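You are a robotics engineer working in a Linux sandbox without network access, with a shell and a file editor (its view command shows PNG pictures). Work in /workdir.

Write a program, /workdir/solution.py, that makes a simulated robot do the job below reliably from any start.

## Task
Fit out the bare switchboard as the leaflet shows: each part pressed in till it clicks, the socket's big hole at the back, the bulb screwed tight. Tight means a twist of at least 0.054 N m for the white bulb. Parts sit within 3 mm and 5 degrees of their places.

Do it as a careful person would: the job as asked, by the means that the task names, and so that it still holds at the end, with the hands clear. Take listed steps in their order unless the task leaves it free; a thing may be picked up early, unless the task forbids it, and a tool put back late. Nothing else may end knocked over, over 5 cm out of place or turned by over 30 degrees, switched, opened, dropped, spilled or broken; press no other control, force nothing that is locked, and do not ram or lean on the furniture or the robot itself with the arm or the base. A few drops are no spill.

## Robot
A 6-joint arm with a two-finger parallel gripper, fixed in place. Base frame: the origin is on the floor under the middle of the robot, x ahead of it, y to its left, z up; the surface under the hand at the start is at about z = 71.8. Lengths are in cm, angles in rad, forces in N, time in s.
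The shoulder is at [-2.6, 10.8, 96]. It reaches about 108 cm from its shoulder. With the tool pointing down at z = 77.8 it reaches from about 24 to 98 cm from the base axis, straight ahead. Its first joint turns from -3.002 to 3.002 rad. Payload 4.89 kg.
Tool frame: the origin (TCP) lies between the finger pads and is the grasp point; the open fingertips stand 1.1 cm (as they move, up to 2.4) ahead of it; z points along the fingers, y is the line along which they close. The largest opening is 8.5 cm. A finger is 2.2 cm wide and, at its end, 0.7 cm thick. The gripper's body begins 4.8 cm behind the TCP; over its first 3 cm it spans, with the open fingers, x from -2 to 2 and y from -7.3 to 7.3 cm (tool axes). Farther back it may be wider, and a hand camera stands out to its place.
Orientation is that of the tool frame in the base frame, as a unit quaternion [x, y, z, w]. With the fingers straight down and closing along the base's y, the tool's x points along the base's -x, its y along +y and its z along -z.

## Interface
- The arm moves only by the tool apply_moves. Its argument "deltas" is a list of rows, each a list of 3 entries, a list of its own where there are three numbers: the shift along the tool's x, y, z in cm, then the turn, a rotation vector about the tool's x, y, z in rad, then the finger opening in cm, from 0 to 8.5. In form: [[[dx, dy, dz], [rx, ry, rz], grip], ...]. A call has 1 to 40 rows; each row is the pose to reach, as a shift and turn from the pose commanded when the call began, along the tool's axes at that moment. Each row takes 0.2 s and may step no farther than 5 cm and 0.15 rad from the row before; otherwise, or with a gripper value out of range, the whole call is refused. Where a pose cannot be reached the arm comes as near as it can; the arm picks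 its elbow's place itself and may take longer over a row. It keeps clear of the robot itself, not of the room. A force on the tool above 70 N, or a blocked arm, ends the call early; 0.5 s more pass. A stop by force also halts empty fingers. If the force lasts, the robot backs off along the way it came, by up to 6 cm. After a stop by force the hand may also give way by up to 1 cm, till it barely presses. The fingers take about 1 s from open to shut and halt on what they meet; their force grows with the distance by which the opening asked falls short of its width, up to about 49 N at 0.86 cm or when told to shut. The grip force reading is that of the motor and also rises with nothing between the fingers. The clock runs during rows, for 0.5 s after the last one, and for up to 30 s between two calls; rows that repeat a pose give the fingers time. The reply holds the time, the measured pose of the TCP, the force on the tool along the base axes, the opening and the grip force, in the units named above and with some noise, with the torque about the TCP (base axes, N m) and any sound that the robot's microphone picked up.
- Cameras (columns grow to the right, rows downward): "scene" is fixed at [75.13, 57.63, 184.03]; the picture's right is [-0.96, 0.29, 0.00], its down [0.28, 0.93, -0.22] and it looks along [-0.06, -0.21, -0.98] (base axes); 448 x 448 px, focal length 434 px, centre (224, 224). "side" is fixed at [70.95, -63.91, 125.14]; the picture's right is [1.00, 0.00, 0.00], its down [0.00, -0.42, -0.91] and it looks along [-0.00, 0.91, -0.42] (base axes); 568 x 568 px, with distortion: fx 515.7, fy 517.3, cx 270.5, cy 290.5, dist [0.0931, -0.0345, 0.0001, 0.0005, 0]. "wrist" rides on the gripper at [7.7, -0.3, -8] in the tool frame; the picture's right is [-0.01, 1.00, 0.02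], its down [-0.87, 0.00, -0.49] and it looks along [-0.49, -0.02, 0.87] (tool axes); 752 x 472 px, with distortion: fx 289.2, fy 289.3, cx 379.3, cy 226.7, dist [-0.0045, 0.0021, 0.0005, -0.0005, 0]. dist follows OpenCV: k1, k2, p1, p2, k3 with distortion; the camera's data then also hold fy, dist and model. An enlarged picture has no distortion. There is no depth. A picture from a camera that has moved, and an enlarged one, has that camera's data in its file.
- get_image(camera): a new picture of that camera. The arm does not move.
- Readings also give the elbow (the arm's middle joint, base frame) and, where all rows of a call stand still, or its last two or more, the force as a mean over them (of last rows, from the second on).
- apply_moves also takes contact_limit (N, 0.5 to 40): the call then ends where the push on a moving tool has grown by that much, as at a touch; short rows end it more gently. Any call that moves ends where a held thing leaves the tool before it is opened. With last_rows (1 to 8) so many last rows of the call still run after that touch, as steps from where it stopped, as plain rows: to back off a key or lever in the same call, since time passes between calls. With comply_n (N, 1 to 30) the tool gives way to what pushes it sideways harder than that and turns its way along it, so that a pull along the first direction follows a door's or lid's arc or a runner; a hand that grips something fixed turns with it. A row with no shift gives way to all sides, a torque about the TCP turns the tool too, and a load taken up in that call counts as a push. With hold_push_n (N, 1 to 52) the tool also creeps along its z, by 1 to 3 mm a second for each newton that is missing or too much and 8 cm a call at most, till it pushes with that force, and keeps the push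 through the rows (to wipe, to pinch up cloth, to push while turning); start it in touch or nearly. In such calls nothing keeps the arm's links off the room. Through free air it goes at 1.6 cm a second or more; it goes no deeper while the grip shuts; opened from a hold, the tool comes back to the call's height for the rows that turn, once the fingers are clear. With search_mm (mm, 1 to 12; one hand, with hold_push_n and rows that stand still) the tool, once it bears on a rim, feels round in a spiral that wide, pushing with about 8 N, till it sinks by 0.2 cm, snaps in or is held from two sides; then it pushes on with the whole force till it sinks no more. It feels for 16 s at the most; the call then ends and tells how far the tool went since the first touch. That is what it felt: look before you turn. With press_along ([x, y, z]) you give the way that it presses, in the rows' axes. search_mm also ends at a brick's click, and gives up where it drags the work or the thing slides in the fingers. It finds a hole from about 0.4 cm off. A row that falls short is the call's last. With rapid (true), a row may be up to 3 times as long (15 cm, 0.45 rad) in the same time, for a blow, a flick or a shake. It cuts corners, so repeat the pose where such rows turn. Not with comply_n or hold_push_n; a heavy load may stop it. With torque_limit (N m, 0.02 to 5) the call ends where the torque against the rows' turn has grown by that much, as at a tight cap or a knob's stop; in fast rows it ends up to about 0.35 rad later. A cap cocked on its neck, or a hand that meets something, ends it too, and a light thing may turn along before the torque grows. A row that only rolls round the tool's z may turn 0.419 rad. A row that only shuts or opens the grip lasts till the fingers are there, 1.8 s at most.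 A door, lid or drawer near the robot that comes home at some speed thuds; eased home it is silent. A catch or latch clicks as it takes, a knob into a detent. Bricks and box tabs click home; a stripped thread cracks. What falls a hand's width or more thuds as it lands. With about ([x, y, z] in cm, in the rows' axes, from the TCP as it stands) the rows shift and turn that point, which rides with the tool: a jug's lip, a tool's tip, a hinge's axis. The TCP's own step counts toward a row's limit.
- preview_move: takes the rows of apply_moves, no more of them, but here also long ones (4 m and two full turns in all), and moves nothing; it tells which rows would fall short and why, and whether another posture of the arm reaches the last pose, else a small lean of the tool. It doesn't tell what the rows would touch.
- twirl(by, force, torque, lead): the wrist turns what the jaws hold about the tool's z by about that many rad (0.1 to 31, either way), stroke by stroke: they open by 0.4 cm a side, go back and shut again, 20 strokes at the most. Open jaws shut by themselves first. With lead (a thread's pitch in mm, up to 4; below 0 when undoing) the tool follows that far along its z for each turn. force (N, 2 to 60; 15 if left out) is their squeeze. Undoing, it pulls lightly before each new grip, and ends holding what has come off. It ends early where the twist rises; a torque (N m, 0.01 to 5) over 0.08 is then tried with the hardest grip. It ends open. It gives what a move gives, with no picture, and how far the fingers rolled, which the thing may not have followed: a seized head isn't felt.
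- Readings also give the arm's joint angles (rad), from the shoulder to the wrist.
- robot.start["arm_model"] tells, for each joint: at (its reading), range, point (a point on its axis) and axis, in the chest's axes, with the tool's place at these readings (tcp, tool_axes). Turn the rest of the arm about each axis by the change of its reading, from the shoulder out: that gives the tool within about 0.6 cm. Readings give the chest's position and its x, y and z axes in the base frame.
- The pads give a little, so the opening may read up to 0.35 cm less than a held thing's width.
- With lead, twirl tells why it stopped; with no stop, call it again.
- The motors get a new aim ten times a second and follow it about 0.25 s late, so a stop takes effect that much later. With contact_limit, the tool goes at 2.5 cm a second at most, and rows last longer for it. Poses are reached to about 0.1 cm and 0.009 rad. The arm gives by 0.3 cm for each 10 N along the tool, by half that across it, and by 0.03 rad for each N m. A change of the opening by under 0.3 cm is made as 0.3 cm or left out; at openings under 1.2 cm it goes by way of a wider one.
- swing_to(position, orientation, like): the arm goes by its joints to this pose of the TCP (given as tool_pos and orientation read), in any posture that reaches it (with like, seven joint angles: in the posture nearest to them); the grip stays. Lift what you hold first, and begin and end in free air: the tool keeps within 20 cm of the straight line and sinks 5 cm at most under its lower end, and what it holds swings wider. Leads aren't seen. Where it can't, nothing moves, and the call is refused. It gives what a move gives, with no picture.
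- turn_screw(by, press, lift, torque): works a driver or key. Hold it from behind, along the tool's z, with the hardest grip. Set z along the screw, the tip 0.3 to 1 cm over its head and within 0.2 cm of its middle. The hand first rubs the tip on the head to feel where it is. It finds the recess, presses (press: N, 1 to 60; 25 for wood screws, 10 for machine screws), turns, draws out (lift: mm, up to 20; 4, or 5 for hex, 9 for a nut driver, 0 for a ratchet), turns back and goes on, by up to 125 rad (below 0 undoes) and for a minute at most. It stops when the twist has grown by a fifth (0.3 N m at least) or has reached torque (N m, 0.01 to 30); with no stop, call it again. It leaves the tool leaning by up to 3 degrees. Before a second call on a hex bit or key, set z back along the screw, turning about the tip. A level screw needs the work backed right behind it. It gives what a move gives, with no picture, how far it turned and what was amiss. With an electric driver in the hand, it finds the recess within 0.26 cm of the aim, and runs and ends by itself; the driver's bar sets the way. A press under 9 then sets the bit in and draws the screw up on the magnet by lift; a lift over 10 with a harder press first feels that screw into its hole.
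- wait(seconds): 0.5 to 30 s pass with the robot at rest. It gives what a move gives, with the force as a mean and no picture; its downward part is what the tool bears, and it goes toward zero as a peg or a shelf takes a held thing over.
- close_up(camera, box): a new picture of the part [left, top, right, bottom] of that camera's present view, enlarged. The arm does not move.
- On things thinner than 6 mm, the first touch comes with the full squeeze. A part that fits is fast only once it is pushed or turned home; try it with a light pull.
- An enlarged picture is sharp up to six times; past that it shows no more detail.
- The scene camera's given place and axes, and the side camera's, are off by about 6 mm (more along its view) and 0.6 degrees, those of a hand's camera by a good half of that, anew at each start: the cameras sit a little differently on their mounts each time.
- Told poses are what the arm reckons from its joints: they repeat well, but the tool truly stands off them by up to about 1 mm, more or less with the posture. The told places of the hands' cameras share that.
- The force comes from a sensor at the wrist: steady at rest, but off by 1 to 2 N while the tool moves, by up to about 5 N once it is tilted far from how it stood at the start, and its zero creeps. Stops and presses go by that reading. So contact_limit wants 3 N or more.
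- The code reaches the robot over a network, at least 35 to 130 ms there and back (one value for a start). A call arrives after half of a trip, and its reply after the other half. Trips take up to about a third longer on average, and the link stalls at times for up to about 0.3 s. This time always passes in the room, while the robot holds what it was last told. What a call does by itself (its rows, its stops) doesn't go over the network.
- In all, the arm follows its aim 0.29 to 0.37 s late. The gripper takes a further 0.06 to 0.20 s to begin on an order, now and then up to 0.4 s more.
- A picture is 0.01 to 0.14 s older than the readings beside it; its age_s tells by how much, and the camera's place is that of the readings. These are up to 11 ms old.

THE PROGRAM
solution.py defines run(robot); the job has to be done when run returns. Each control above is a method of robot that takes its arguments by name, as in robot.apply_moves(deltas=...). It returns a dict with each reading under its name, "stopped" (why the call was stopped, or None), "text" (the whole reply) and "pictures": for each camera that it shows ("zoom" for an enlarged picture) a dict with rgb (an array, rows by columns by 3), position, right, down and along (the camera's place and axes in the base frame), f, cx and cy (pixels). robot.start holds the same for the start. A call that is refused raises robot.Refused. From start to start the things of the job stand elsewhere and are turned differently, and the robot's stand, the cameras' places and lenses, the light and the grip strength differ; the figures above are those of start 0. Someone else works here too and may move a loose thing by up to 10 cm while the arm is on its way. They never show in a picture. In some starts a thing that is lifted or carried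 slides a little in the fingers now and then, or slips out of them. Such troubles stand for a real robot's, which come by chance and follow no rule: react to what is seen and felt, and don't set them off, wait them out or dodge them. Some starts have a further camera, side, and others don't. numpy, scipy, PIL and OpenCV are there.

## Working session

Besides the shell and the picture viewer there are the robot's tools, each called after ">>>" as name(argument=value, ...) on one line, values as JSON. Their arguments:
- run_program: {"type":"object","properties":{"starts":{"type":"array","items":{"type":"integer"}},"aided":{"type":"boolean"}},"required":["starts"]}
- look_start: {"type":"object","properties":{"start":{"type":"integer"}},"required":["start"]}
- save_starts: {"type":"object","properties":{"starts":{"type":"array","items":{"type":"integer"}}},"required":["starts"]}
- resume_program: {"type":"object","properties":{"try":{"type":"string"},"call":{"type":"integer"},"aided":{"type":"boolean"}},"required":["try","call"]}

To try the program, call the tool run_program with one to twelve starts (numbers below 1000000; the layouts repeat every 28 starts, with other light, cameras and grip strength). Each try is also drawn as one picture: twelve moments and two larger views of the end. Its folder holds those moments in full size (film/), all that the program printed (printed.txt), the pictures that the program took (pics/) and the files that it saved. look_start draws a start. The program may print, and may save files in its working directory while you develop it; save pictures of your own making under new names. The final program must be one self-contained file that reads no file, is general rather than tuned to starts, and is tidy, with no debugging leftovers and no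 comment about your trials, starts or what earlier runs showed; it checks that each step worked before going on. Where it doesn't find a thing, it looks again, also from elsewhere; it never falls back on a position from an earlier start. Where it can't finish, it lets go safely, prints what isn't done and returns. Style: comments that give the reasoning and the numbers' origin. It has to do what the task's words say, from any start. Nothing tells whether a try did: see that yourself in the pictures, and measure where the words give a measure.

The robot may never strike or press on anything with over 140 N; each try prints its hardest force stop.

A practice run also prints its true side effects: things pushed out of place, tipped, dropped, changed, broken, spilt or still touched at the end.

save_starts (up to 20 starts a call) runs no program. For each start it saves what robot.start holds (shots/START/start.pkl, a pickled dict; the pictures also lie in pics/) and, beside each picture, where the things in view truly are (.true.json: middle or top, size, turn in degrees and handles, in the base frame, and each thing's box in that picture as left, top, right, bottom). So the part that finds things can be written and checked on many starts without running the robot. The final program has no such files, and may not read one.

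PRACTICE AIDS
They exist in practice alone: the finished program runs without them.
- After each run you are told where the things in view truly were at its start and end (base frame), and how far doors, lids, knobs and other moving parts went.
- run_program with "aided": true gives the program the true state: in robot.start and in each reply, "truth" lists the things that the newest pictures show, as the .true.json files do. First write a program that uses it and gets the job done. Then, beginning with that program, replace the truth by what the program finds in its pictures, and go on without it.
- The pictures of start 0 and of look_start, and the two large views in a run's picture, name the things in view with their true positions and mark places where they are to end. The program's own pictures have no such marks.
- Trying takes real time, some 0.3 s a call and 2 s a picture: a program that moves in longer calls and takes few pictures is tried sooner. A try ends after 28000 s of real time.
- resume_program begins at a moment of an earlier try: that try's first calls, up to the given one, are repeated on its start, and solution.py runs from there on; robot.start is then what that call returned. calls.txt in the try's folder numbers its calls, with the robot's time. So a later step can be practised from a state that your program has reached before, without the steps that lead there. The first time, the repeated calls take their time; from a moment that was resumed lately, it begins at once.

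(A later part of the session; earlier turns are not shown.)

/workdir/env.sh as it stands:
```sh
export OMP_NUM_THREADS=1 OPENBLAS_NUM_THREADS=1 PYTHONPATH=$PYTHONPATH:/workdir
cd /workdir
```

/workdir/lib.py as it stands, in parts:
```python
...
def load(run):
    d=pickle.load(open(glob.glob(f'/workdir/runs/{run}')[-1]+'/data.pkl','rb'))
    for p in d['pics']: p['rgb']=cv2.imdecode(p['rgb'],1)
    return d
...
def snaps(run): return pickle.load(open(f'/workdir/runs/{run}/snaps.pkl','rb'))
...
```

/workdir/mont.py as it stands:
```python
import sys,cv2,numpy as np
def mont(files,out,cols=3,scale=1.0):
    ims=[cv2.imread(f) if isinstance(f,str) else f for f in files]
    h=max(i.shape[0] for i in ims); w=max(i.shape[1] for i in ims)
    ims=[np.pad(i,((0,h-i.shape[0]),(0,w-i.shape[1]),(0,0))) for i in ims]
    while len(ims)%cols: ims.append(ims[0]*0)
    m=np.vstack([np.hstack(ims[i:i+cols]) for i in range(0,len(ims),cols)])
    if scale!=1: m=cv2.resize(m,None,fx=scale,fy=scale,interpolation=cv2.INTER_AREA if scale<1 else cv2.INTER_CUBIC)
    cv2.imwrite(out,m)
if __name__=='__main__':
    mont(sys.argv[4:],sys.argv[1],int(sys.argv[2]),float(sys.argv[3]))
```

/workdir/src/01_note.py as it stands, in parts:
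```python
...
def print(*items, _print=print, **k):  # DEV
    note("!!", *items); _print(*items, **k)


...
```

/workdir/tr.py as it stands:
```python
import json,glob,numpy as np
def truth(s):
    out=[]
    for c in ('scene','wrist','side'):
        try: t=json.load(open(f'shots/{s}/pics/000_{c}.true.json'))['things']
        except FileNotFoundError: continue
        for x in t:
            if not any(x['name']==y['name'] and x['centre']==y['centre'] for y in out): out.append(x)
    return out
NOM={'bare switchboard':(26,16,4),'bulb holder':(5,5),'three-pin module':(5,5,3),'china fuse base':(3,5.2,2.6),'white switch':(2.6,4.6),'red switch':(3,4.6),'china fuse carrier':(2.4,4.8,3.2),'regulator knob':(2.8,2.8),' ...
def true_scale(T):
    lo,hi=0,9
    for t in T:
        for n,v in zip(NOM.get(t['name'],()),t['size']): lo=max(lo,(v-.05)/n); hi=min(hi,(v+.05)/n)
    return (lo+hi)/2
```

```bash
cd /workdir && cat src/50_bench.py src/60_plan.py src/99_dev.py
```

```text
# ------------------------------------------------------------------ the workplace


class Trouble(Exception):
    """A step did not work as planned."""


class NoWay(Trouble):
    """A move was not begun, as it has no room."""


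class Lost(Trouble):
    """A thing was sought everywhere, in vain."""


class Bench:
    """What is known of the workplace, how it is found out, and how to get about in it."""

    def __init__(self, robot):
        self.arm = Arm(robot)
        self.eyes = Eyes(robot, self.arm)
        self.table, self.scale = ROUGH_TABLE, 1.0
        self.board = self.tray = self.leaflet = None
        self.loose, self.clutter = [], []  # Parts lying about; places of things that are no parts, such as eggshells
        self.picked = []  # places where parts have lain, so nothing else stands there
        self.fitted = []  # Parts, posed in the board's frame
        self.held = None  # a Part, posed in the tool frame

    # ---- the map

    def on_board(self, place):
        return apply(self.board, np.multiply(place, self.scale))

    def bearing(self, point):
        return heading(point - self.arm.base)

    def inward(self, point):
        return unit((self.arm.base - point) * [1, 1, 0])

    @property
    def assembly(self):
        return board_shape(self.scale, len(self.fitted))

    def board_solids(self):
        return [apply(self.board, corners) for corners in self.assembly.solids]

    def tray_solids(self):
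        return [] if self.tray is None else [apply(self.tray, corners * self.scale) for _, corners in TRAY_SOLIDS]

    def ground(self, without=None, with_board=True):
        solids = self.leaflet + self.tray_solids() + (self.board_solids() if with_board else [])
        solids += [rod(1.6, -1.8, 1.3, n=8) + place for place in self.clutter]
        solids += [apply(part.pose, corners) for part in self.loose if part is not without for corners in part.shape.solids]
        known = [circle(45, 0) + self.arm.base, self.on_board(oblong(34, 22, 0))] + self.tray_solids()
        known += [circle(5, 0) + place for place in self.picked + [part.middle for part in self.loose]]
        middle = self.board[:3, 3] + 20 * self.inward(self.board[:3, 3])
        return Ground(np.r_[middle[:2], self.table], solids, np.vstack(known))

    # ---- getting about

    def room(self, ground, T, heights=None):
        """The height to spare under the hand, its load and the arm; by default with a wide berth to the sides."""
        points = np.vstack(hand_points(round(float(np.clip(self.arm.width, 0, WIDE_OPEN)), 1)))[::3]
        if self.held:
            points = np.vstack([points, apply(self.held.pose, self.held.shape.corners)])
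        heights = ground.roomy if heights is None else heights
        return min(ground.gaps(apply(T, points), heights).min(), ground.arm_gap(self.arm.links(T)))

    def route(self, goal):
        """Rows to the goal: straight if that is clear, else up, across and down, as low as will do."""
        arm, ground, start = self.arm, self.ground(), self.arm.aim

        def clear(rows):
            return all(arm.joints(T, least_bend=0.15) is not None and self.room(ground, T) > 1.5 for T in rows)

        def passable(T):
            return arm.joints(T, least_bend=0.15) is not None and self.room(ground, T, ground.tight) > 0

        step = 2.2 if self.held else arm.ROW_SHIFT  # a part that slips out at speed tumbles far
        rows = arm.line(start, goal, step)
        if clear([start] + rows):
            return rows
        for lift, back in sorted(itertools.product((0, 2, 4, 7, 11, 16, 24), (0, 2, 6, 14, 25)), key=sum):
            level = max(start[2, 3], goal[2, 3]) + lift
            a, b = (shifted(T, Z * (level - T[2, 3]) + back * self.inward(T[:3, 3])) for T in (start, goal))
            up, across, down = arm.line(start, a, 2.2), arm.line(a, b, step), arm.line(b, goal, 2)
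            if clear([a] + across) and all(passable(T) for T in up + down[:-1]):
                return up + across + down
        raise NoWay("no clear way there")

    def travel(self, goal):
        stopped = self.arm.follow(self.route(goal) + [goal] * 2)
        if stopped:
            raise Trouble(f"stopped on the way: {stopped}")
        self.arm.tare()

    def go_to_any(self, poses):
        ground = self.ground()
        for T in poses:
            if self.arm.joints(T) is not None and self.room(ground, T) > 2:
                with contextlib.suppress(NoWay):
                    return self.travel(T)
        raise NoWay("no place to look from")

    def look(self, point, radius, side=0.0, yaw=0.0):
        """Move to where the point is in clear view, and take its picture."""
        distance = max(20, radius / np.tan(self.eyes.field_half))
        self.go_to_any(self.eyes.vantage(point, distance + more, self.bearing(point) + yaw, lean, side)
                       for more in (0, 6, 14) for lean in (0.1, 0.25, 0.4, 0.6))
        return self.zoom(point, radius)

    def zoom(self, point, radius):
        view = self.eyes.zoom(point, radius)
        for corners in self.held.shape.solids if self.held else ():
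            view.cover(apply(self.eyes.tool(view) @ self.held.pose, rounded(corners, 0.08)))
        return view

    # ---- finding the large things

    def look_round(self):
        """Find the board and the leaflet from afar, measure board and camera from near, then find the tray."""
        start = self.arm.pose[:3, 3]
        for swing in (0, 0.5, -0.6):  # the arm may hide the board from the scene camera
            if swing:
                self.stand_back(self.bearing(start) + swing)
            scene = self.eyes.scene()
            share, self.board, self.scale = find_board(scene, scene.on_level(scene.centre, self.table + BOARD_HEIGHT), 50, SIZES)
            if share > 0.62:
                break
        front, leaflet = self.locate_leaflet()
        for _ in range(4):
            if self.calibrate():
                break
        else:
            raise Trouble("the switchboard was not found")
        front.pose = front.told @ self.eyes.mount
        self.place_leaflet(front, leaflet, 6)
        self.locate_tray()

    def stand_back(self, bearing):
        """Look out over the counter from its front edge, higher than anything on it. The way there is an arc,
        since a straight one would fold the arm back against its mast."""
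        def post(angle, lean):
            R = turn(Z * angle)
            return pose(R @ DOWN @ turn(-Y * lean), np.r_[(self.arm.base + 52 * R[:, 0])[:2], self.table + 35])

        first = self.bearing(self.arm.aim[:3, 3])
        angles = np.linspace(first, bearing, 1 + int(abs(bearing - first) / 0.35), endpoint=False)
        posts = [self.arm.aim] + [post(angle, 0) for angle in angles] + [post(bearing, 0.55)] * 2
        self.arm.follow([T for a, b in zip(posts, posts[1:]) for T in self.arm.line(a, b)])

    def beside_board(self, swing):
        """The point on the table that lies so many rad round the robot from the board."""
        return self.arm.base + turn(Z * swing) @ (np.r_[self.board[:2, 3], self.table] - self.arm.base)

    def locate_leaflet(self):
        """The leaflet is the one tall thing near the work. Returns a view of it, and its place."""
        for swing in (-0.4, 0.4, -0.7, -0.15):
            self.stand_back(self.bearing(self.beside_board(swing)))
            view = self.eyes.wide()
            place = self.place_leaflet(view, self.beside_board(swing), 30)
            if place is not None:
                return view, place
        raise Trouble("the leaflet was not found")

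    def place_leaflet(self, view, near, radius):
        share, T, scale = find_leaflet([view], np.r_[near[:2], self.table], radius)
        note("leaflet", share, T[:3, 3], heading(T[:, 0]), scale)
        if share < 0.52:
            return None
        self.leaflet = [apply(T, corners * scale) for corners in (LEAFLET_BULK, LEAFLET_FOOT)]
        return T[:3, 3]

    def calibrate(self):
        """Measure the board's pose and size and the camera's mount from five views with the wrist turned
        different ways. False if they disagree, as when the board was moved meanwhile."""
        self.eyes.mount = np.eye(4)
        views, found = [self.look(self.board[:3, 3], 16)], []
        share, board, scale = find_board(views[0], np.r_[self.board[:2, 3], self.table + BOARD_HEIGHT], 16, SIZES)
        note("board", share, board[:3, 3], scale)
        if share < 0.5:
            return False
        # One view can't tell size from distance, so the table's rough height settles both for now.
        eye = views[0].eye
        farther = (eye[2] - self.table) / (eye[2] - board[2, 3] + BOARD_HEIGHT * scale)
        middle, scale = eye + (board[:3, 3] - eye) * farther, round(scale * farther, 3)
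        self.board, self.scale = levelled(pose(board[:3, :3], middle)), scale
        for yaw in (None, 0.3, 1.9, -1.3, -2.6):
            if yaw is not None:
                self.go_to_any(self.eyes.vantage(middle + back * self.inward(middle), distance, self.bearing(middle) + yaw)
                               for distance in (19, 24, 30) for back in (0, 3, 6, 9, 13, 18))
                views.append(self.eyes.zoom(middle, 12))
            _, T, _ = find_board(views[-1], middle, 4, [scale])  # half a turn of the wrist doubles the mount's error
            T = fit_pose(board_shape(scale), T, views[-1:], (0.3, 0.15), slack=(0.02, 0.02, 0.1, 2, 2, 1))
            found.append(Edges(board_shape(scale), T, views[-1], 0.2))

        def unpack(x):
            return shifted(turned(self.board, Z * x[0], middle), x[1:4]), pose(turn(x[4:7]), x[7:10]), 1 + x[10]

        def misfit(x, spread):
            T, mount, growth = unpack(x)
            errors = np.concatenate([e.errors(T, e.view.told @ mount, growth) for e in found]) / spread
            weights = np.concatenate([20 * e.strength * e.length / max(100, e.length.sum()) for e in found])
            # The mount is told to be off by about 0.35 cm and 0.007 rad.
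            return np.r_[np.sign(errors) * np.sqrt(weights * np.log1p(errors ** 2)), x[4:7] / 0.007, x[7:10] / 0.35]

        x = np.zeros(11)
        for spread in (0.5, 0.1, 0.02):
            x = least_squares(misfit, x, args=(spread,)).x
        board, mount, growth = unpack(x)
        agreed = [(abs(e.errors(board, e.view.told @ mount, growth)) < 0.1) @ e.length / max(40, e.length.sum()) for e in found]
        note("calibration", x, np.array(agreed))
        if min(agreed) < 0.5:
            return False
        self.board, self.scale = board, round(scale * growth, 4)
        self.eyes.cast = np.median(np.vstack([view.greys() for view in views]), 0)  # the counter round it is grey
        self.table = board[2, 3] - BOARD_HEIGHT * self.scale
        # With the tool always down, the views can't tell the camera's height on it from the board's: a touch can.
        error = self.feel_board()
        note("touch", error)
        if abs(error) > 1.3:
            return False
        self.board, self.table = shifted(board, Z * error), self.table + error
        self.eyes.mount = shifted(mount, -error * self.eyes.bracket[2, :3])
        return edge_share(board_shape(self.scale), self.board, [self.look(middle, 10)], 0.1) > 0.6

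    def feel_board(self):
        """How much higher than thought the board's top is, felt with shut fingers between its rows of holes."""
        arm, spot = self.arm, self.on_board((-1, -0.5, 0))
        yaw = self.bearing(spot) + wrap(2 * (heading(self.board[:, 0]) - self.bearing(spot) - np.pi / 2)) / 2
        arm.opening = 0.0
        leans = [turn(Z * yaw) @ DOWN @ turn(-Y * lean) for lean in (0, 0.15, 0.3, 0.5)]
        self.go_to_any(pose(R, spot + height * Z - tip_reach(0) * R[:, 2]) for height in (3, 5) for R in leans)
        arm.stay(3)
        arm.move(shifted(arm.aim, Z * (spot[2] + 1.2 + tip_reach(0) - arm.aim[2, 3])), 0.5, contact_limit=4)
        arm.move(shifted(arm.aim, -2.8 * Z), 0.15, contact_limit=4)
        tips = apply(arm.pose, oblong(PAD_WIDTH, 1, tip_reach(0)))[:, 2].min()
        arm.move(shifted(arm.pose, 5 * Z + self.inward(spot)), 2)
        arm.jaws(WIDE_OPEN)
        return tips - spot[2]

    def locate_tray(self):
        """Seek the tray on either side of the board, and confirm it in a view of its own."""
        for swing in (0.4, -0.4, 0.7, 0.0):
            tray = pose(place=self.beside_board(swing) + 6 * self.inward(self.beside_board(swing)))
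            for shown, radius in ((20, 24), (15, 8)):
                view = self.look(tray[:3, 3], shown)
                view.cover(self.on_board(box(26.6, 16.6, -3.6, 0)))
                share, tray = find_tray(view, np.r_[tray[:2, 3], self.table], radius, self.scale)
                note("tray", share, tray[:3, 3], heading(tray[:, 0]))
            if share > 0.5:
                self.tray = levelled(tray, self.table)
                return
        raise Trouble("the tray with the parts was not found")

    def check_board(self, *views):
        """Whether the views show the board still about where it was. If so, its pose is brought up to date."""
        share, seen = max((fit_board(views, self.board, self.assembly, reaches + (0.25, 0.15, 0.08), ON_TABLE)
                           for reaches in ((), (0.9, 0.6, 0.4))), key=lambda item: item[0])
        note("    board", share, (seen - self.board)[:3, 3])
        if share > 0.55:
            self.board = levelled(seen, self.board[2, 3])
        return share > 0.55

    def require_board(self):
        view = self.zoom(self.arm.pose[:3, 3], 15)
        if not self.check_board(view):
            raise Trouble("the switchboard is no longer where it was")
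        return view

    def locate_board(self):
        """Make sure of the board's place from above; someone may have moved it."""
        for shown, side in ((13, 0), (13, 0.3), (20, -0.3), (13, 0), (13, 0.3)):
            view = self.look(self.board[:3, 3], shown, side)
            if self.check_board(view):
                return
            share, seen, _ = find_board(view, self.board[:3, 3], shown + 3, [self.scale], len(self.fitted))
            note("    board sought", share, seen[:3, 3])
            if share > 0.45:
                self.board = levelled(seen, self.board[2, 3])
        raise Trouble("the switchboard was not found again")

    # ---- finding the parts

    def wanted(self):
        return [name for name, _ in STEPS[len(self.fitted):]]

    def inspect(self, point, radius, lost=None):
        """Look at a spot from the left and the right, and bring the map of it up to date. Returns the parts seen."""
        views = [self.look(point, radius, side) for side in (0.35, -0.35)]
        support = Ground(np.r_[point[:2], self.table], self.tray_solids() + self.board_solids(), circle(200, 0))
        sockets = np.vstack([apply(self.tray, RACK_HOLES * self.scale), self.on_board([seat for _, seat in STEPS])])
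        others = [(self.assembly, self.board), (Shape(TRAY_SOLIDS, (), self.scale, 3), shifted(self.tray, -0.1 * Z))]
        spotter = Spotter(views, support, sockets, others, self.scale)

        def covered(place):
            return norm((place - point)[:2]) < 1.6 * radius - 1 and spotter.shows(place, 2.5)

        kept = [part for part in self.loose if not covered(part.middle)]
        known = kept + [part.at(self.board @ part.pose) for part in self.fitted]
        spotter.others += obstacles(kept)
        found, strange = spotter.parts(sorted(set(self.wanted())), point, 1.6 * radius,
                                       [part for part in self.loose if covered(part.middle)], known, lost)
        self.loose = found + [part for part in kept if all(other.distance(part.middle) > 0 for other in found)]
        strange += [place for place in self.clutter if not covered(place) and all(part.distance(place) > 1 for part in found)]
        self.clutter = [place for place in strange if place[2] < self.board[2, 3]]  # none lies on the board
        note("    seen", [(p.name, round(float(p.score), 2), round(np.degrees(tilt(p.pose)))) for p in found], len(strange))
        return found

    def search(self, middle, enough, lost=None, spots=14):
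        """Inspect spots ever farther round middle, till enough is found. The spots overlap by a part's size."""
        inward = self.inward(middle)
        offsets = grid((0, 1, -1, 2, -2), (0, 1, -1, 2, -2)) @ [19 * np.cross(Z, inward), 12 * inward]
        for offset in sorted(offsets, key=norm)[:spots]:
            spot = np.r_[(middle + offset)[:2], self.table + 2]
            if not enough() and 40 < norm((spot - self.arm.base)[:2]) < 108:
                with contextlib.suppress(NoWay):
                    self.inspect(spot, 11, lost)

    def survey(self):
        def all_seen():
            seen = [part.name for part in self.loose]
            return all(seen.count(name) >= self.wanted().count(name) for name in self.wanted())
        self.search(self.tray[:3, 3], all_seen, spots=9)

    def find(self, name, last_seen):
        """A part of this name, freshly measured from near. If it is not where it was, seek it round there."""
        def candidates(parts):
            return sorted((part for part in parts if part.name == name), key=lambda part: norm(part.middle - last_seen))

        for sweep in range(4):
            for _ in range(3):
                for part in candidates(self.loose)[:1]:
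                    seen = candidates(self.inspect(part.middle, 7 + 1.5 * sweep, name if sweep else None))
                    if seen and norm(seen[0].middle - part.middle) < 6:
                        return seen[0]
                    self.loose, last_seen = [other for other in self.loose if other is not part], part.middle
            if sweep < 3:
                print(f"Looking for the {name}.")
                self.locate_board()
                if sweep:
                    self.locate_tray()
                    self.loose = []
                self.search((last_seen, self.tray[:3, 3], self.board[:3, 3])[sweep], lambda: candidates(self.loose), name)
        raise Lost(f"the {name} is nowhere to be seen")


# ------------------------------------------------------------------ choosing grasps


Grasp = collections.namedtuple("Grasp", "pose width cost")  # the tool's pose in the part's frame
Target = collections.namedtuple("Target", "pose cost slack")  # a pose for the part; how far short of it will do
Plan = collections.namedtuple("Plan", "cost frame grasp opening target")  # frame: the part's pose that the grasp is for


@functools.lru_cache(None)
def grasps(name, scale):
    """All ways to grip a part: each pair of faces, pitched about the closing axis, at many places on the pads.
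    A grasp costs less the more of the faces it covers, and the farther the part may slide without leaving the pads."""
    kind, shape, found = KINDS[name], part_shape(name, scale), []
    for rank, (axis, width, middle, size) in enumerate(kind["grips"]):
        width, y = width * scale, Y if axis is None else axis
        up = X if y is Z else Z
        square = np.column_stack([np.cross(up, y), y, -up])
        face = grid(np.linspace(-0.5, 0.5, 21), [0], np.linspace(-0.5, 0.5, 21)) * [size[0], 0, size[1]] * scale
        hand = np.vstack(hand_points(round(width + 0.2, 1)))
        hand = hand[norm(hand, axis=1) < 8]
        for pitch, aside, depth in grid(np.radians(range(-180, 180, 6)), (0, 0.4, -0.4, 0.7, -0.7), (-0.3, 0, 0.2, 0.3, 0.4, 0.6, 0.8, 1.1)):
            pads = face @ turn(Y * pitch) + [aside, 0, -depth]  # the faces, from the middle of the fingertips
            inside = np.minimum(PAD_WIDTH / 2 - abs(pads[:, 0]), -pads[:, 2])
            if inside.max() < 0.45:
                continue
            held = face[inside > 0]
            cost = (1 - min(1, norm(np.ptp(held, axis=0) * [0.4, 0, 1]) / 1.4) + 0.6 * abs(held[:, 0].mean())
                    + 3 * (PAD_WIDTH / 2 - inside.max()) + 0.3 * abs(aside) + 0.15 * rank)
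            for flip in (0,) if axis is None else (0, np.pi):
                T = pose(square @ turn(Z * flip) @ turn(Y * pitch), middle * scale) @ pose(place=(-aside, 0, depth - tip_reach(width)))
                if shape.distance(apply(T, hand)).min() > 0.03:
                    found.append(Grasp(T, width, cost))
    return found


@functools.lru_cache(None)
def flanks(name):
    """The part's axes that point up when it lies still on a side: the middle of its bulk is then over a face."""
    shape = part_shape(name, 1.0)
    hulls = [ConvexHull(corners) for corners in shape.solids]
    middle = np.average([(hull.min_bound + hull.max_bound) / 2 for hull in hulls], 0, [hull.volume for hull in hulls])
    planes = np.unique(ConvexHull(shape.corners).equations.round(4), axis=0)
    depths = -planes @ np.r_[middle, 1]
    ups = []
    for i in np.argsort(depths):
        down = planes[i, :3]
        feet = middle + depths[i] * down + np.outer((-0.06, 0.06), unit(Z - down[2] * down))
        if abs(down[2]) < 0.6 and (feet @ planes[:, :3].T + planes[:, 3]).max() < 0.002:
            ways = [-down] if KINDS[name]["folds"] else [side * norm(down[:2]) * X - down[2] * Z for side in (1, -1)]
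            ups += [way for way in ways if all(way @ up < 0.8 for up in ups)]
    return ups


def frames(part):
    """The part's pose; for a round part, that turned about its axis in steps from where its y is level."""
    if part.kind["folds"]:
        return [part.pose]
    z = part.pose[:3, 2]
    y = unit(np.cross(z, Z if abs(z[2]) < 0.99 else X))
    R = np.column_stack([np.cross(y, z), y, z])
    return [pose(R @ turn(Z * spin), part.pose[:3, 3]) for spin in np.radians(range(0, 360, 15))]


def lean(T):
    """How far a tool pose is from pointing straight down."""
    return np.arccos(np.clip(-T[..., 2, 2], -1, 1))


class Planner:
    """Weighs grasps and targets against the arm's reach and the things in the way. margin is the room
    that the hand has to spare as it grips; closing, if given, is the way along which the fingers are to close."""

    MOST_LEAN = 1.4

    def __init__(self, arm, ground, margin=0.0, closing=None):
        self.arm, self.ground, self.margin, self.closing = arm, ground, margin, closing

    def strain(self, T):
        """The cost of a posture; infinite unless the arm can also come down to it from 4 cm above."""
        q = self.arm.joints(T)
        if q is None or self.arm.joints(shifted(T, 4 * Z), least_bend=0.2) is None or self.ground.arm_gap(self.arm.links(T)) < 0:
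            return np.inf
        return 0.08 * q[6] ** 2 + 8 * max(0, abs(q[6]) - 2.75) + 2 * max(0, 0.5 - q[3])

    def pick(self, T, width):
        """(cost, opening) for gripping with the tool at T: the wider the fingers can open, the better."""
        if self.ground.hand_gap(T, width) >= self.margin:
            for cost, more in ((0, 1.6), (0.25, 1.0), (1.0, 0.5)):
                if all(self.ground.hand_gap(T, width + share * more) >= self.margin for share in (1, 0.5)):
                    return cost + self.strain(T), width + max(0.4, 0.75 * more)
        return np.inf, None

    def place(self, hold, width, targets, lean_cost, worst=np.inf):
        """The (cost, target) that suits best for a part gripped with the tool at hold in its frame."""
        best = worst, None
        tools = np.reshape([target.pose for target in targets], (-1, 4, 4)) @ hold
        least = np.where(lean(tools) < self.MOST_LEAN, [target.cost for target in targets] + lean_cost * lean(tools), np.inf)
        for i in np.argsort(least):
            if least[i] >= best[0]:
                break
            short = -min(self.ground.hand_gap(tools[i], width + more) for more in (0, 0.7))
            if short <= targets[i].slack:
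                cost = least[i] + self.strain(tools[i]) + (0.5 + 0.5 * short if short > 0 else 0)
                best = min(best, (cost, targets[i]), key=lambda item: item[0])
        return best if best[1] else (np.inf, None)

    def plans(self, part, poses, targets, lean_cost, worst, within=0.0):
        """For each of these poses of the part, the best Plan to bring it to one of the targets; but only those
        within so much of the cheapest. The likeliest grasps are weighed first, so that most need not be."""
        if not (poses and targets):
            return []
        options, best, placings = grasps(part.name, part.scale), {}, {}
        fingers = np.array([grasp.pose[:3, 2] for grasp in options])
        leans = np.arccos(np.clip(-np.array(poses)[:, 2, :3] @ fingers.T, -1, 1))
        first = np.where(leans < self.MOST_LEAN, [grasp.cost for grasp in options] + leans * (0.5 + leans), np.inf)
        if self.closing is not None:
            first[abs(self.closing @ np.array(poses)[:, :3, :3] @ np.array([grasp.pose[:3, 1] for grasp in options]).T) < 0.7] = np.inf
        leans = np.arccos(np.clip(-fingers @ np.array([target.pose[2, :3] for target in targets]).T, -1, 1))
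        then = np.where(leans < self.MOST_LEAN, [target.cost for target in targets] + lean_cost * leans, np.inf).min(1)
        pairs = np.argwhere(first + then < worst)
        for k, i in pairs[np.argsort((first + then)[tuple(pairs.T)])]:
            grasp, bound = options[i], min(worst, best[k].cost if k in best else worst) - first[k, i] - 0.05
            if then[i] < bound:
                cost, opening = self.pick(poses[k] @ grasp.pose, grasp.width)
                if cost + then[i] < bound and i not in placings:
                    then[i], placings[i] = self.place(grasp.pose, grasp.width, targets, lean_cost, worst - first[k, i])
                if cost + then[i] < bound:
                    best[k] = Plan(first[k, i] + cost + then[i], poses[k], grasp, opening, placings[i])
                    worst = min(worst, best[k].cost + within)
        return sorted((plan for plan in best.values() if plan.cost <= worst), key=lambda plan: plan.cost)

    def plan(self, part, targets, lean_cost, worst=12.0):
        """The best Plan to bring a part from where it is to one of the targets, or None."""
        return next(iter(self.plans(part, frames(part), targets, lean_cost, worst)), None)




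def run(robot, _run=run, _init=Job.__init__):  # DEV
    def init(j, r):
        _init(j, r); Tap.job = j
        if RESUME:
            restore(j, pickle.loads(base64.b64decode(RESUME))); j.look_round = j.survey = lambda: None
            if ONE_STEP:
                def one(f=j.fit_next): f(); raise Trouble("dev stop")
                j.fit_next = one
    Job.__init__ = init
    try:
        _run(Tap(robot))
    except Exception:
        note(traceback.format_exc()); raise
    finally:
        note("end", time.process_time())
        open("log.txt", "w").write("\n".join(Tap.log) + "\n"); pickle.dump(Tap.snaps, open("snaps.pkl", "wb"))
```

```bash
cd /workdir && for s in 146 174 145 147 140 142; do echo "--- $s"; sed -n '/== bulb [0-9]/,$p' runs/022_start$s/log.txt | cut -c1-200 | head -40; done
```

```text
--- 146
471 == bulb 756.6 70.59
475     seen [('bulb', 0.95, 0)] 3
475     plan True 0.93 [0. 0.] 4.82 6.02
477     last look 0.87 [-0.03  0.03  0.  ]
480     grip 4.82 4.64 48.0 [0.28 0.33 0.18]
481     stop: stopped in row 2: the held thing left the tool; the commanded pose is now the measured one
481     weight -0.33
482     stop: stopped in row 3: the held thing left the tool; the commanded pose is now the measured one
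482 !! Trying again: the bulb has slipped out of the fingers.
486     board 0.89 [0.03 0.   0.  ]
486 !! Looking for the bulb.
488     board 0.9 [-0.01  0.01  0.  ]
492     seen [('bulb', 0.76, 0)] 3
496     seen [('bulb', 0.81, 0)] 3
496     plan True 0.96 [0. 0.] 4.82 6.02
498     last look 0.88 [ 0.01 -0.05 -0.  ]
501     grip 4.82 4.76 17.1 [-0.35  0.07  0.22]
502     weight -0.51
504     held 0.58 0.8 [-0.42  0.02 -0.15] [  0. -17.   0.]
506     held 0.81 0.81 [-0.04  0.01 -0.02] [0.  0.1 0. ]
507     board 0.91 [ 0.01 -0.03  0.  ]
510     touch 1.73 [-0.  0.] 16.9
511     light push 1.72
512     search 1.61 [-0.13 -0.08] None
517     held 0.43 0.78 [-0.08  0.01 -0.1 ] [ 0.   0.3 -0. ]
518     board 0.9 [ 0.   -0.02  0.  ]
521     touch 1.67 [0.01 0.01] 16.59
522     light push 1.67
523     search 1.61 [0.06 0.02] None
528     held 0.76 0.76 [-0.01  0.   -0.01] [ 0.  0. -0.]
529     board 0.9 [-0.   -0.02  0.  ]
532     touch 1.66 [-0.04 -0.02] 16.56
533     light push 1.65
534     search 1.56 [0.1 0.2] None
538 !! Trying again: the bulb does not enter its seat.
542     board 0.89 [-0.04  0.05  0.  ]
543     held 0.83 0.83 [-0.   -0.   -0.01] [ 0.  0. -0.]
545     held 0.82 0.82 [-0.01  0.01 -0.01] [0. 0. 0.]
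546     board 0.9 [ 0.02 -0.06  0.  ]
549     touch 1.61 [0.01 0.04] 16.52
--- 174
602 == bulb 961.9 117.48
606     seen [('bulb', 0.93, 0)] 5
606     plan True 0.92 [0. 0.] 4.83 6.03
608     last look 0.86 [-0.02 -0.01 -0.  ]
611     grip 4.83 4.67 43.3 [ 0.17 -0.01  0.5 ]
612     stop: stopped in row 2: the held thing left the tool; the commanded pose is now the measured one
612     weight 0.23
613     stop: stopped in row 3: the held thing left the tool; the commanded pose is now the measured one
613 !! Trying again: the bulb has slipped out of the fingers.
617     board 0.95 [0.04 0.02 0.  ]
617 !! Looking for the bulb.
619     board 0.95 [-0.01  0.04  0.  ]
623     seen [('bulb', 0.92, 0)] 5
627     seen [('bulb', 0.94, 0)] 5
627     plan True 0.92 [0. 0.] 4.83 6.03
629     last look 0.86 [-0.03  0.01  0.  ]
632     stop: stopped in row 2: the held thing left the tool; the commanded pose is now the measured one
632     grip 4.83 4.64 3.6 [-0.29  0.43  0.81]
633 !! Trying again: the fingers did not close on the bulb as they should.
637     board 0.95 [ 0.   -0.02  0.  ]
641     seen [('bulb', 0.89, 0)] 5
641     plan True 0.96 [0. 0.] 4.83 6.03
643     last look 0.88 [0.02 0.01 0.  ]
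646     grip 4.83 4.76 17.7 [-0.25  0.15  0.62]
647     weight -0.05
649     held 0.87 0.87 [-0.01  0.04 -0.01] [ 0. -0. -0.]
651     held 0.92 0.92 [-0.    0.01 -0.  ] [ 0. -0.  0.]
652     board 0.91 [0.06 0.   0.01]
655     touch 0.51 [-0.02  0.04] 0.06
661     board 0.85 [0.   0.01 0.01]
661     last look 0.97 [-0.01 -0.03  0.02]
663     twirl the twist at the wrist rose to the torque asked for 9.23 [-0.02  0.01  0.1 ]
664     twirl the twist at the wrist rose to the torque asked for 0.02 [-0.04 -0.02  0.17]
670     board 0.67 [ 0.02 -0.01  0.01]
670     seated 0.81 [-0.06  0.    0.01] [-0.  0.  0.]
671 !! All parts are fitted, and the bulb is tight.
671 end 124.67
--- 145
420 == bulb 628.5 57.78
424     seen [('bulb', 0.84, 75)] 0
424     plan True 2.26 [146.4  72. ] 4.62 5.82
426     last look 0.97 [-0.01 -0.05  0.  ]
429     stop: stopped in row 2: the held thing left the tool; the commanded pose is now the measured one
429     grip 4.62 4.44 4.0 [-0.12  0.74  0.69]
430 !! Trying again: the fingers did not close on the bulb as they should.
434     board 0.92 [-0.04 -0.04 -0.  ]
438     seen [('bulb', 0.9, 75)] 0
438     plan True 2.26 [ 3.03 72.  ] 4.62 5.82
440     last look 0.98 [ 0.01 -0.02 -0.  ]
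443     grip 4.62 4.44 16.2 [ 0.09 -0.11  1.28]
444     weight -0.6
446     held 0.94 0.94 [ 0.01 -0.    0.01] [ 0.   0.  -0.3]
449     held 0.84 0.84 [ 0.   -0.    0.01] [ 0.  0. -0.]
450     board 0.84 [0.1  0.03 0.  ]
453     stop: stopped in row 9: the held thing left the tool; the commanded pose is now the measured one
453     touch 0.57 [-0.02 -0.05] 72.03
459     board 0.85 [-0.13 -0.04 -0.  ]
459     last look 0.98 [-0.13  0.   -0.14]
461     twirl the twist at the wrist rose to the torque asked for 7.94 [ 0.04 -0.02  0.2 ]
462     twirl the twist at the wrist rose to the torque asked for 0.02 [0.03 0.   0.28]
468     board 0.77 [0.02 0.01 0.  ]
468     seated 0.94 [ 0.01 -0.   -0.03] [-0.  0. -0.]
469 !! All parts are fitted, and the bulb is tight.
469 end 60.17
--- 147
469 == bulb 733.6 66.15
473     seen [('bulb', 0.96, 0)] 4
473     plan True 0.94 [0. 0.] 4.69 5.89
475     last look 0.85 [ 0.   -0.02  0.  ]
478     stop: stopped in row 2: the held thing left the tool; the commanded pose is now the measured one
478     grip 4.69 4.52 5.1 [0.1  0.12 0.36]
479     stop: stopped in row 4: the held thing left the tool; the commanded pose is now the measured one
479     weight -0.51
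480 !! Trying again: the bulb has slipped out of the fingers.
484     board 0.89 [ 0.02 -0.09  0.  ]
484 !! Looking for the bulb.
486     board 0.89 [-0.01  0.02  0.  ]
490     seen [('bulb', 0.9, 0)] 4
494     seen [('bulb', 0.95, 0)] 4
494     plan True 0.96 [0. 0.] 4.69 5.89
496     last look 0.85 [ 0. -0.  0.]
499     grip 4.69 4.67 16.0 [ 0.17 -0.44  0.5 ]
500     weight -0.84
502     held 0.89 0.89 [ 0.   -0.01  0.01] [ 0.  -0.1  0. ]
504     held 0.9 0.9 [-0.   -0.    0.01] [-0.  -0.1 -0. ]
505     board 0.88 [-0.01 -0.05  0.01]
508     touch 0.53 [-0.05 -0.02] 0.16
514     board 0.79 [-0.02  0.02  0.01]
514     last look 0.96 [-0.01  0.    0.07]
516     twirl the twist at the wrist rose to the torque asked for 9.32 [-0.01  0.04  0.18]
517     twirl the twist at the wrist rose to the torque asked for 0.02 [-0.02  0.03  0.25]
523     board 0.66 [-0.03  0.    0.  ]
523     seated 0.81 [0.03 0.01 0.06] [ 0.  0. -0.]
525     board 0.9 [0.11 0.04 0.01]
528     slid [ 3.35  2.81 -0.  ] [3.07 2.54 0.  ] [-9.17 -8.    1.67] None
533     board 0.89 [-0.1   0.03  0.  ]
534 !! All parts are fitted, and the bulb is tight.
534 end 75.98
--- 140
459 == bulb 691.6 56.71
463     seen [('bulb', 0.92, 76)] 1
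463     plan True 2.21 [135.31  60.  ] 4.16 5.36
465     last look 0.99 [-0.03  0.   -0.  ]
468     grip 4.16 4.12 16.5 [0.01 0.36 0.36]
469     weight -1.13
471     held 0.95 0.95 [-0.04  0.01 -0.02] [-0.   0.   0.2]
473     held 0.84 0.84 [-0.   -0.    0.01] [-0.  0.  0.]
474     board 0.81 [0.1  0.   0.01]
477     touch 0.42 [-0.04  0.06] 60.03
483     board 0.84 [-0.08  0.03  0.  ]
483     last look 0.98 [-0.02 -0.03  0.08]
485     twirl the twist at the wrist rose to the torque asked for 9.18 [-0.   -0.04  0.18]
486     twirl the twist at the wrist rose to the torque asked for 0.0 [ 0.01 -0.02  0.24]
492     board 0.81 [-0.02 -0.02  0.01]
492     seated 0.92 [-0.   -0.01 -0.  ] [-0.  0. -0.]
493 !! All parts are fitted, and the bulb is tight.
493 end 58.45
--- 142
530 == bulb 806.5 75.98
534     seen [('bulb', 0.97, 0)] 0
534     plan True 0.94 [0. 0.] 4.19 5.39
536     last look 0.85 [-0.02  0.02  0.  ]
539     grip 4.19 4.0 40.3 [-0.16 -0.01  0.62]
540     stop: stopped in row 3: the held thing left the tool; the commanded pose is now the measured one
540     weight -0.33
542     held 0.13 0.83 [ 0.07 -0.01  0.74] [ 0. -0. -0.]
544     held 0.94 0.94 [-0.  0.  0.] [ 0.1 -0.  -0. ]
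545     board 0.91 [ 0.02  0.02 -0.  ]
548     touch 0.37 [0.01 0.03] 0.11
554     board 0.86 [-0.01  0.02  0.  ]
554     last look 0.98 [-0.02  0.03  0.02]
556     twirl the twist at the wrist rose to the torque asked for 8.1 [ 0.04 -0.    0.15]
557     twirl the twist at the wrist rose to the torque asked for 0.0 [0.03 0.05 0.23]
563     board 0.77 [ 0.02 -0.    0.  ]
563     seated 0.89 [ 0.04 -0.01 -0.01] [-0.  0. -0.]
564 !! All parts are fitted, and the bulb is tight.
564 end 77.84
```

```bash
cd /workdir && . ./env.sh && cat lib.py | head -60; python3 - <<'E'
import pickle
for s,cs in ((146,(478,479,480,481,482,500,501,502)),(174,(610,611,612,631,632,633,646)),(142,(538,539,540,541)),(145,(428,429,443,452,453))):
    S=pickle.load(open(f'runs/022_start{s}/snaps.pkl','rb'))
    for c in cs:
        d=S[c]; r=d['reply']
        k=d['call'][1]
        print(s,c,d['call'][0],len(k.get('deltas',[])),k.get('deltas',[[0,0,0]])[-1], 't',r['time'],'w',r['grip_width'],'f',r['grasp_force'],r['tool_pos'],r['stopped'])
    print()
E
```

```text
import glob,pickle,sys,time,json
for _f in sorted(glob.glob('/workdir/src/*.py')): exec(compile(open(_f).read(),_f,'exec'))
from mont import mont
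from tr import truth,true_scale
np.set_printoptions(precision=2,suppress=True,linewidth=200)
cv2.setNumThreads(1)
TN={'three-pin module':'socket','china fuse base':'fuse base','fan regulator':'regulator','china fuse carrier':'fuse carrier','regulator knob':'knob','blue adaptor':'adaptor','white bulb':'bulb'}
def draw(sh,T,v,im=None,col=(0,255,0)):
    im=v.rgb[...,::-1].copy() if im is None else im
    idx,_=sh.edges_seen(apply(inverse(T),v.eye)); d=sh.tangent[idx]*sh.length[idx,None]*.3
    for a,b in zip(v.project(apply(T,sh.point[idx]-d)),v.project(apply(T,sh.point[idx]+d))): cv2.line(im,tuple((a*16).astype(int)),tuple((b*16).astype(int)),col,1,cv2.LINE_AA,4)
    return im
class Fake:
    def __init__(s,start): s.start=start
def shot(s): return pickle.load(open(f'/workdir/shots/{s}/start.pkl','rb'))
def load(run):
    d=pickle.load(open(glob.glob(f'/workdir/runs/{run}')[-1]+'/data.pkl','rb'))
    for p in d['pics']: p['rgb']=cv2.imdecode(p['rgb'],1)
    return d
def hview(d,i):
    p=d['pics'][i]; v=View(p,d['mount']); tool=v.told@inverse(d['bracket'])
    for lo,hi in hand_boxes(np.clip(p['grip'],0,8.5))[:12]: v.cover(apply(tool,grid(*zip(lo-.08,hi+.08))))
    return v
def shade(v): return (v.rgb[...,::-1]*(.55+.45*v.free[...,None])+(1-v.free[...,None])*[60,0,0]).astype('u1').copy()
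def rpic(run,n):
    f=glob.glob(f'/workdir/runs/{run}/pics/{n:03d}_*.png')[-1]; p=json.load(open(f[:-3]+'json')); p['rgb']=cv2.imread(f)[...,::-1]; return p
def callpics(run):
    """call number -> picture number"""
    d=glob.glob(f'/workdir/runs/{run}')[-1]
    cs=[(int(l.split()[0]),float(l.split()[1])) for l in open(d+'/calls.txt') if 'close_up' in l or 'get_image' in l]
    ps=sorted(int(f.split('/')[-1].split('_')[0]) for f in glob.glob(d+'/pics/*.png')); ps=[p for p in ps if p]
    return [(c,t,p) for (c,t),p in zip(cs,ps)]
import re
def rig(run):
    d=glob.glob(f'/workdir/runs/{run}')[-1]; s=shot(int(run.split('start')[1])); a=Arm(Fake(s)); br=inverse(a.pose)@camera_pose(s['pictures']['wrist'])
    L=open(d+'/printed.txt').read(); x=np.array(re.findall(r'calibration \[(.*?)\]',L)[-1].split(),float); t=float(re.search(r'touch (\S+)',L).group(1))
    return br,shifted(pose(turn(x[4:7]),x[7:10]),-t*br[2,:3])
def snaps(run): return pickle.load(open(f'/workdir/runs/{run}/snaps.pkl','rb'))
def jobat(run,call):
    d=snaps(run)[call]; j=Job.__new__(Job); j.arm=Arm(Fake(shot(0))); j.eyes=Eyes.__new__(Eyes); j.eyes.bracket=d['bracket']; j.eyes.arm=j.arm; restore(j,d); j.arm.state=dict(j.arm.state,grip_width=d['width']); return j
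def viewat(run,call):
    return jobat(run,call).eyes.from_hand(rpic(run,[p for c,t,p in callpics(run) if c==call][0]))
def say(*a): sys.stdout.write(' '.join(str(round(float(i),2) if isinstance(i,(float,np.floating)) else i) for i in a)+'\n')
def reinspect(run,calls,radius=11,lost=None):
    """replay an inspect; returns job, views, found"""
    j=jobat(run,calls[0]); vs=[viewat(run,c) for c in calls]; it=iter(vs); j.look=lambda *a,**k:next(it)
    return j,vs,j.inspect(vs[0].on_level(vs[0].size/2,j.table+2),radius,lost)
def crop(im,v,p,r=4):
    c=v.project(p); h=r*v.density(p); M=np.array([[200/h,0,200-c[0]*200/h],[0,200/h,200-c[1]*200/h]]); return cv2.warpAffine(im,M,(400,400),flags=cv2.INTER_CUBIC)
146 478 apply_moves 3 [[0.0183, 0.0316, 0.0013], [0.00128, 6e-05, 0.00194], np.float64(6.02291)] t 766.0 w 6.08 f 0.0 [66.23, 62.38, 83.51] None
146 479 apply_moves 9 [[0.0012, -0.0048, 4.0049], [0.00121, 0.00014, 0.00127], np.float64(6.02291)] t 768.5 w 6.08 f 0.0 [66.17, 62.36, 79.48] None
146 480 apply_moves 2 [[0.0, 0.0, 0.0], [0.0, 0.0, 0.0], 4.472910000000001] t 770.0 w 4.64 f 48.0 [66.17, 62.35, 79.52] None
146 481 apply_moves 4 [[-0.0001, -0.0003, -1.6], [0.0, 0.0, 0.0], 4.472910000000001] t 770.9 w 4.64 f 17.4 [66.16, 62.44, 80.18] stopped in row 2: the held thing left the tool; the commanded pose is now the measured one
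146 482 apply_moves 3 [[0.0012, -0.0095, -2.4], [0.0, 0.0, 0.0], 4.472910000000001] t 772.1 w 4.52 f 0.0 [66.21, 62.46, 82.59] stopped in row 3: the held thing left the tool; the commanded pose is now the measured one
146 500 apply_moves 8 [[-0.0113, 0.0078, 3.9995], [-0.00104, 5e-05, 0.00035], np.float64(6.02291)] t 799.7 w 6.04 f 0.1 [65.13, 61.23, 79.62] None
146 501 apply_moves 2 [[0.0, 0.0, 0.0], [0.0, 0.0, 0.0], 4.472910000000001] t 801.4 w 4.76 f 17.1 [65.13, 61.23, 79.67] None
146 502 apply_moves 4 [[0.0, -0.0007, -1.6], [0.0, 0.0, 0.0], 4.472910000000001] t 803.0 w 4.76 f 16.9 [65.15, 61.26, 81.29] None

174 610 apply_moves 9 [[0.0093, 0.001, 4.0], [0.00031, 0.00012, -0.0004], np.float64(6.028695)] t 972.5 w 6.04 f 0.0 [66.38, 62.61, 79.67] None
174 611 apply_moves 2 [[0.0, 0.0, 0.0], [0.0, 0.0, 0.0], 4.478695] t 973.8 w 4.67 f 43.3 [66.38, 62.61, 79.71] None
174 612 apply_moves 4 [[-0.0006, 0.0013, -1.6], [0.0, 0.0, 0.0], 4.478695] t 974.5 w 4.67 f 5.4 [66.38, 62.62, 80.15] stopped in row 2: the held thing left the tool; the commanded pose is now the measured one
174 631 apply_moves 9 [[-0.0002, 0.0002, 4.008], [9e-05, -0.00038, -2e-05], np.float64(6.028695)] t 1000.9 w 6.04 f 0.0 [66.37, 62.6, 79.73] None
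174 632 apply_moves 2 [[0.0, 0.0, 0.0], [0.0, 0.0, 0.0], 4.478695] t 1002.9 w 4.64 f 3.6 [66.37, 62.57, 79.66] stopped in row 2: the held thing left the tool; the commanded pose is now the measured one
174 633 apply_moves 2 [[0.0, 0.0, 0.0], [0.0, 0.0, 0.0], 6.028695] t 1004.4 w 6.08 f 0.2 [66.37, 62.57, 79.67] None
174 646 apply_moves 2 [[0.0, 0.0, 0.0], [0.0, 0.0, 0.0], 4.478695] t 1022.0 w 4.76 f 17.7 [66.44, 62.6, 79.68] None

142 538 apply_moves 9 [[0.0042, -0.004, 4.0087], [0.00066, 0.00065, -0.00033], np.float64(5.386115)] t 816.8 w 5.44 f 0.0 [53.8, 61.18, 79.47] None
142 539 apply_moves 2 [[0.0, 0.0, 0.0], [0.0, 0.0, 0.0], 3.836115] t 818.1 w 4.0 f 40.3 [53.8, 61.18, 79.47] None
142 540 apply_moves 4 [[-0.0018, 0.0014, -1.6], [0.0, 0.0, 0.0], 3.836115] t 819.1 w 4.0 f 7.9 [53.81, 61.2, 80.54] stopped in row 3: the held thing left the tool; the commanded pose is now the measured one
142 541 apply_moves 3 [[-0.0118, 0.0068, -2.4], [0.0, 0.0, 0.0], 3.836115] t 820.4 w 4.0 f 16.5 [53.79, 61.18, 82.98] None

145 428 apply_moves 9 [[-0.1783, -0.0124, 4.0155], [0.00118, -4e-05, 0.00073], np.float64(5.815095)] t 640.0 w 5.8 f 0.1 [54.91, 72.63, 75.48] None
145 429 apply_moves 2 [[0.0, 0.0, 0.0], [0.0, 0.0, 0.0], 4.2650950000000005] t 642.1 w 4.44 f 4.0 [54.89, 72.61, 75.47] stopped in row 2: the held thing left the tool; the commanded pose is now the measured one
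145 443 apply_moves 2 [[0.0, 0.0, 0.0], [0.0, 0.0, 0.0], 4.2650950000000005] t 663.2 w 4.44 f 16.2 [54.86, 72.59, 75.5] None
145 452 apply_moves 2 [[0.0, 0.0, 0.0], [0.0, 0.0, 0.0], 4.2650950000000005] t 675.3 w 4.44 f 16.1 [70.22, 51.44, 85.02] None
145 453 apply_moves 10 [[1.8623, 0.0154, 0.6401], [-0.00108, -0.0001, 0.0004], 4.2650950000000005] t 677.9 w 4.44 f 47.3 [70.25, 51.42, 83.6] stopped in row 9: the held thing left the tool; the commanded pose is now the measured one
```

```bash
cd /workdir && for d in runs/01[4-7]_start* runs/022_start*; do [ -f $d/log.txt ] && (echo -n "$d: "; sed -n '/== bulb [0-9]/,$p' $d/log.txt | grep -E "grip |left the tool" | sed -e 's/stop: stopped in row/R/' -e 's/: the held thing.*/ LEFT/' -e 's/\[.*//' | tr -s ' ' | tr '\n' '|' ; echo); done | cut -c1-220
```

```text
runs/014_start0: 448 grip 4.16 4.13 18.6 |
runs/014_start10: 532 R 2 LEFT|532 grip 4.32 4.17 4.7 |533 R 4 LEFT|553 grip 4.32 4.33 17.4 |
runs/014_start11: 544 grip 4.34 4.35 16.8 |
runs/014_start12: 492 grip 4.34 4.22 17.7 |
runs/014_start2: 498 grip 4.19 4.12 15.3 |
runs/014_start23: 474 grip 4.52 4.4 17.6 |493 grip 4.52 4.48 17.8 |
runs/014_start26: 506 grip 4.13 4.15 17.8 |
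runs/014_start5: 420 grip 4.62 4.49 19.1 |
runs/014_start6: 
runs/014_start7: 536 grip 4.68 4.71 18.9 |
runs/014_start8: 523 grip 4.2 4.16 16.7 |
runs/014_start9: 430 grip 4.76 4.76 18.2 |
runs/015_start62: 
runs/015_start63: 525 grip 4.68 4.65 17.7 |
runs/015_start70: 487 grip 4.44 4.32 16.0 |
runs/015_start71: 499 grip 4.15 4.05 17.7 |
runs/015_start72: 574 grip 4.12 4.12 16.9 |
runs/015_start73: 523 grip 4.13 4.13 16.0 |
runs/015_start74: 591 grip 4.53 4.48 18.3 |
runs/015_start76: 525 grip 4.19 4.07 16.6 |544 grip 4.19 4.16 15.6 |
runs/015_start77: 
runs/015_start78: 477 grip 4.32 4.23 16.4 |
runs/015_start81: 516 grip 4.57 4.56 18.3 |
runs/015_start83: 473 grip 4.47 4.48 17.2 |
runs/017_start103: 456 grip 4.54 4.49 15.7 |
runs/017_start105: 456 grip 4.75 4.64 15.2 |
runs/017_start108: 466 grip 4.44 4.4 16.0 |
runs/017_start118: 502 grip 4.81 4.8 15.8 |
runs/017_start133: 434 grip 4.76 4.64 17.3 |
runs/017_start85: 458 grip 4.29 4.24 16.9 |
runs/017_start87: 522 grip 4.41 4.4 15.7 |
runs/017_start88: 570 grip 4.18 4.16 17.2 |
runs/017_start90: 557 grip 4.82 4.73 15.7 |
runs/017_start97: 465 grip 4.82 4.71 15.6 |
runs/022_start140: 468 grip 4.16 4.12 16.5 |
runs/022_start142: 539 grip 4.19 4.0 40.3 |540 R 3 LEFT|
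runs/022_start145: 429 R 2 LEFT|429 grip 4.62 4.44 4.0 |443 grip 4.62 4.44 16.2 |453 R 9 LEFT|
runs/022_start146: 480 grip 4.82 4.64 48.0 |481 R 2 LEFT|482 R 3 LEFT|501 grip 4.82 4.76 17.1 |
runs/022_start147: 478 R 2 LEFT|478 grip 4.69 4.52 5.1 |479 R 4 LEFT|499 grip 4.69 4.67 16.0 |
runs/022_start148: 523 grip 4.2 4.12 17.0 |
runs/022_start149: 452 grip 4.75 4.69 15.6 |
runs/022_start150: 538 grip 4.32 4.25 16.8 |
runs/022_start151: 518 grip 4.35 4.37 19.4 |
runs/022_start152: 533 grip 4.34 4.32 17.5 |
runs/022_start174: 611 grip 4.83 4.67 43.3 |612 R 2 LEFT|613 R 3 LEFT|632 R 2 LEFT|632 grip 4.83 4.64 3.6 |646 grip 4.83 4.76 17.7 |
runs/022_start202: 494 grip 4.82 4.67 16.5 |
```

```bash
cd /workdir && . ./env.sh && sed -n '/== bulb [0-9]/,$p' runs/022_start146/log.txt | cut -c1-200 | tail -n +40; cat showc.py; cat exp/h.py; python3 showc.py 3 0.6 022_start146:504,506,517,528,543,545
```

```text
549     touch 1.61 [0.01 0.04] 16.52
550     light push 1.59
551     search 1.63 [-0.18 -0.19] None
556     held 0.72 0.72 [-0.    0.01 -0.01] [0. 0. 0.]
557     board 0.91 [0.01 0.02 0.  ]
560     touch 1.59 [-0.01 -0.02] 16.51
561     light push 1.58
562     search 1.5 [ 0.04 -0.09] None
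567     held 0.55 0.82 [ 0.07 -0.   -0.15] [ 0.   0.1 -0. ]
568     board 0.9 [-0.02  0.    0.  ]
571     touch 1.66 [0.03 0.01] 16.4
572     light push 1.66
573     stop: stopped in row 5: it sank and bears again, or is held from two sides; the commanded pose is now the measured o
573     search 0.54 [0.02 0.43] stopped in row 5: it sank and bears again, or is held from two sides; the commanded pose is now the measured one
580     board 0.81 [ 0.01 -0.01  0.  ]
580     last look 0.96 [-0.05 -0.26 -0.02]
582     twirl the twist at the wrist rose to the torque asked for 9.21 [0.02 0.02 0.15]
583     twirl the twist at the wrist rose to the torque asked for 0.02 [0.03 0.01 0.21]
589     board 0.72 [-0.02  0.03  0.  ]
589     seated 0.93 [-0.01 -0.01 -0.01] [-0.    0.   -0.01]
590 !! All parts are fitted, and the bulb is tight.
590 end 82.22
"""showc.py cols scale run:call,call ... """
from lib import *
ims=[]
for a in sys.argv[3:]:
    run,cs=a.split(':'); m={c:p for c,t,p in callpics(run)}
    for c in cs.split(','):
        im=rpic(run,m[int(c)])['rgb'][...,::-1].copy(); cv2.putText(im,f'{run} c{c}',(5,30),0,1,(0,255,255),2); ims.append(im)
mont(ims,'v/a.png',int(sys.argv[1]),float(sys.argv[2]))
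from lib import *
import os
rows=[]
for d in sorted(glob.glob('runs/01[3457]_*')):
    if not os.path.exists(d+'/log.txt'): continue
    run=os.path.basename(d); S=None
    for l in open(d+'/log.txt'):
        m=re.match(r'(\d+) +held (\S+) (\S+) \[(.*?)\] \[(.*?)\]',l)
        if m: rows.append((run,int(m.group(1)),float(m.group(2)),float(m.group(3)),np.array(m.group(4).split(),float),np.array(m.group(5).split(),float)))
say(len(rows),np.percentile([r[3] for r in rows],[0,1,2,5,10,50]))
for r in rows:
    if r[2]<0.55 or norm(r[4])>0.15:
        j=jobat(r[0],r[1]); v=viewat(r[0],r[1]); j.require_hold=lambda:None; j.eyes.zoom=lambda *a:v; Tap.log.clear(); j.measure_held()
        say(*r,j.held.name,'->',Tap.log[-1][10:])
```

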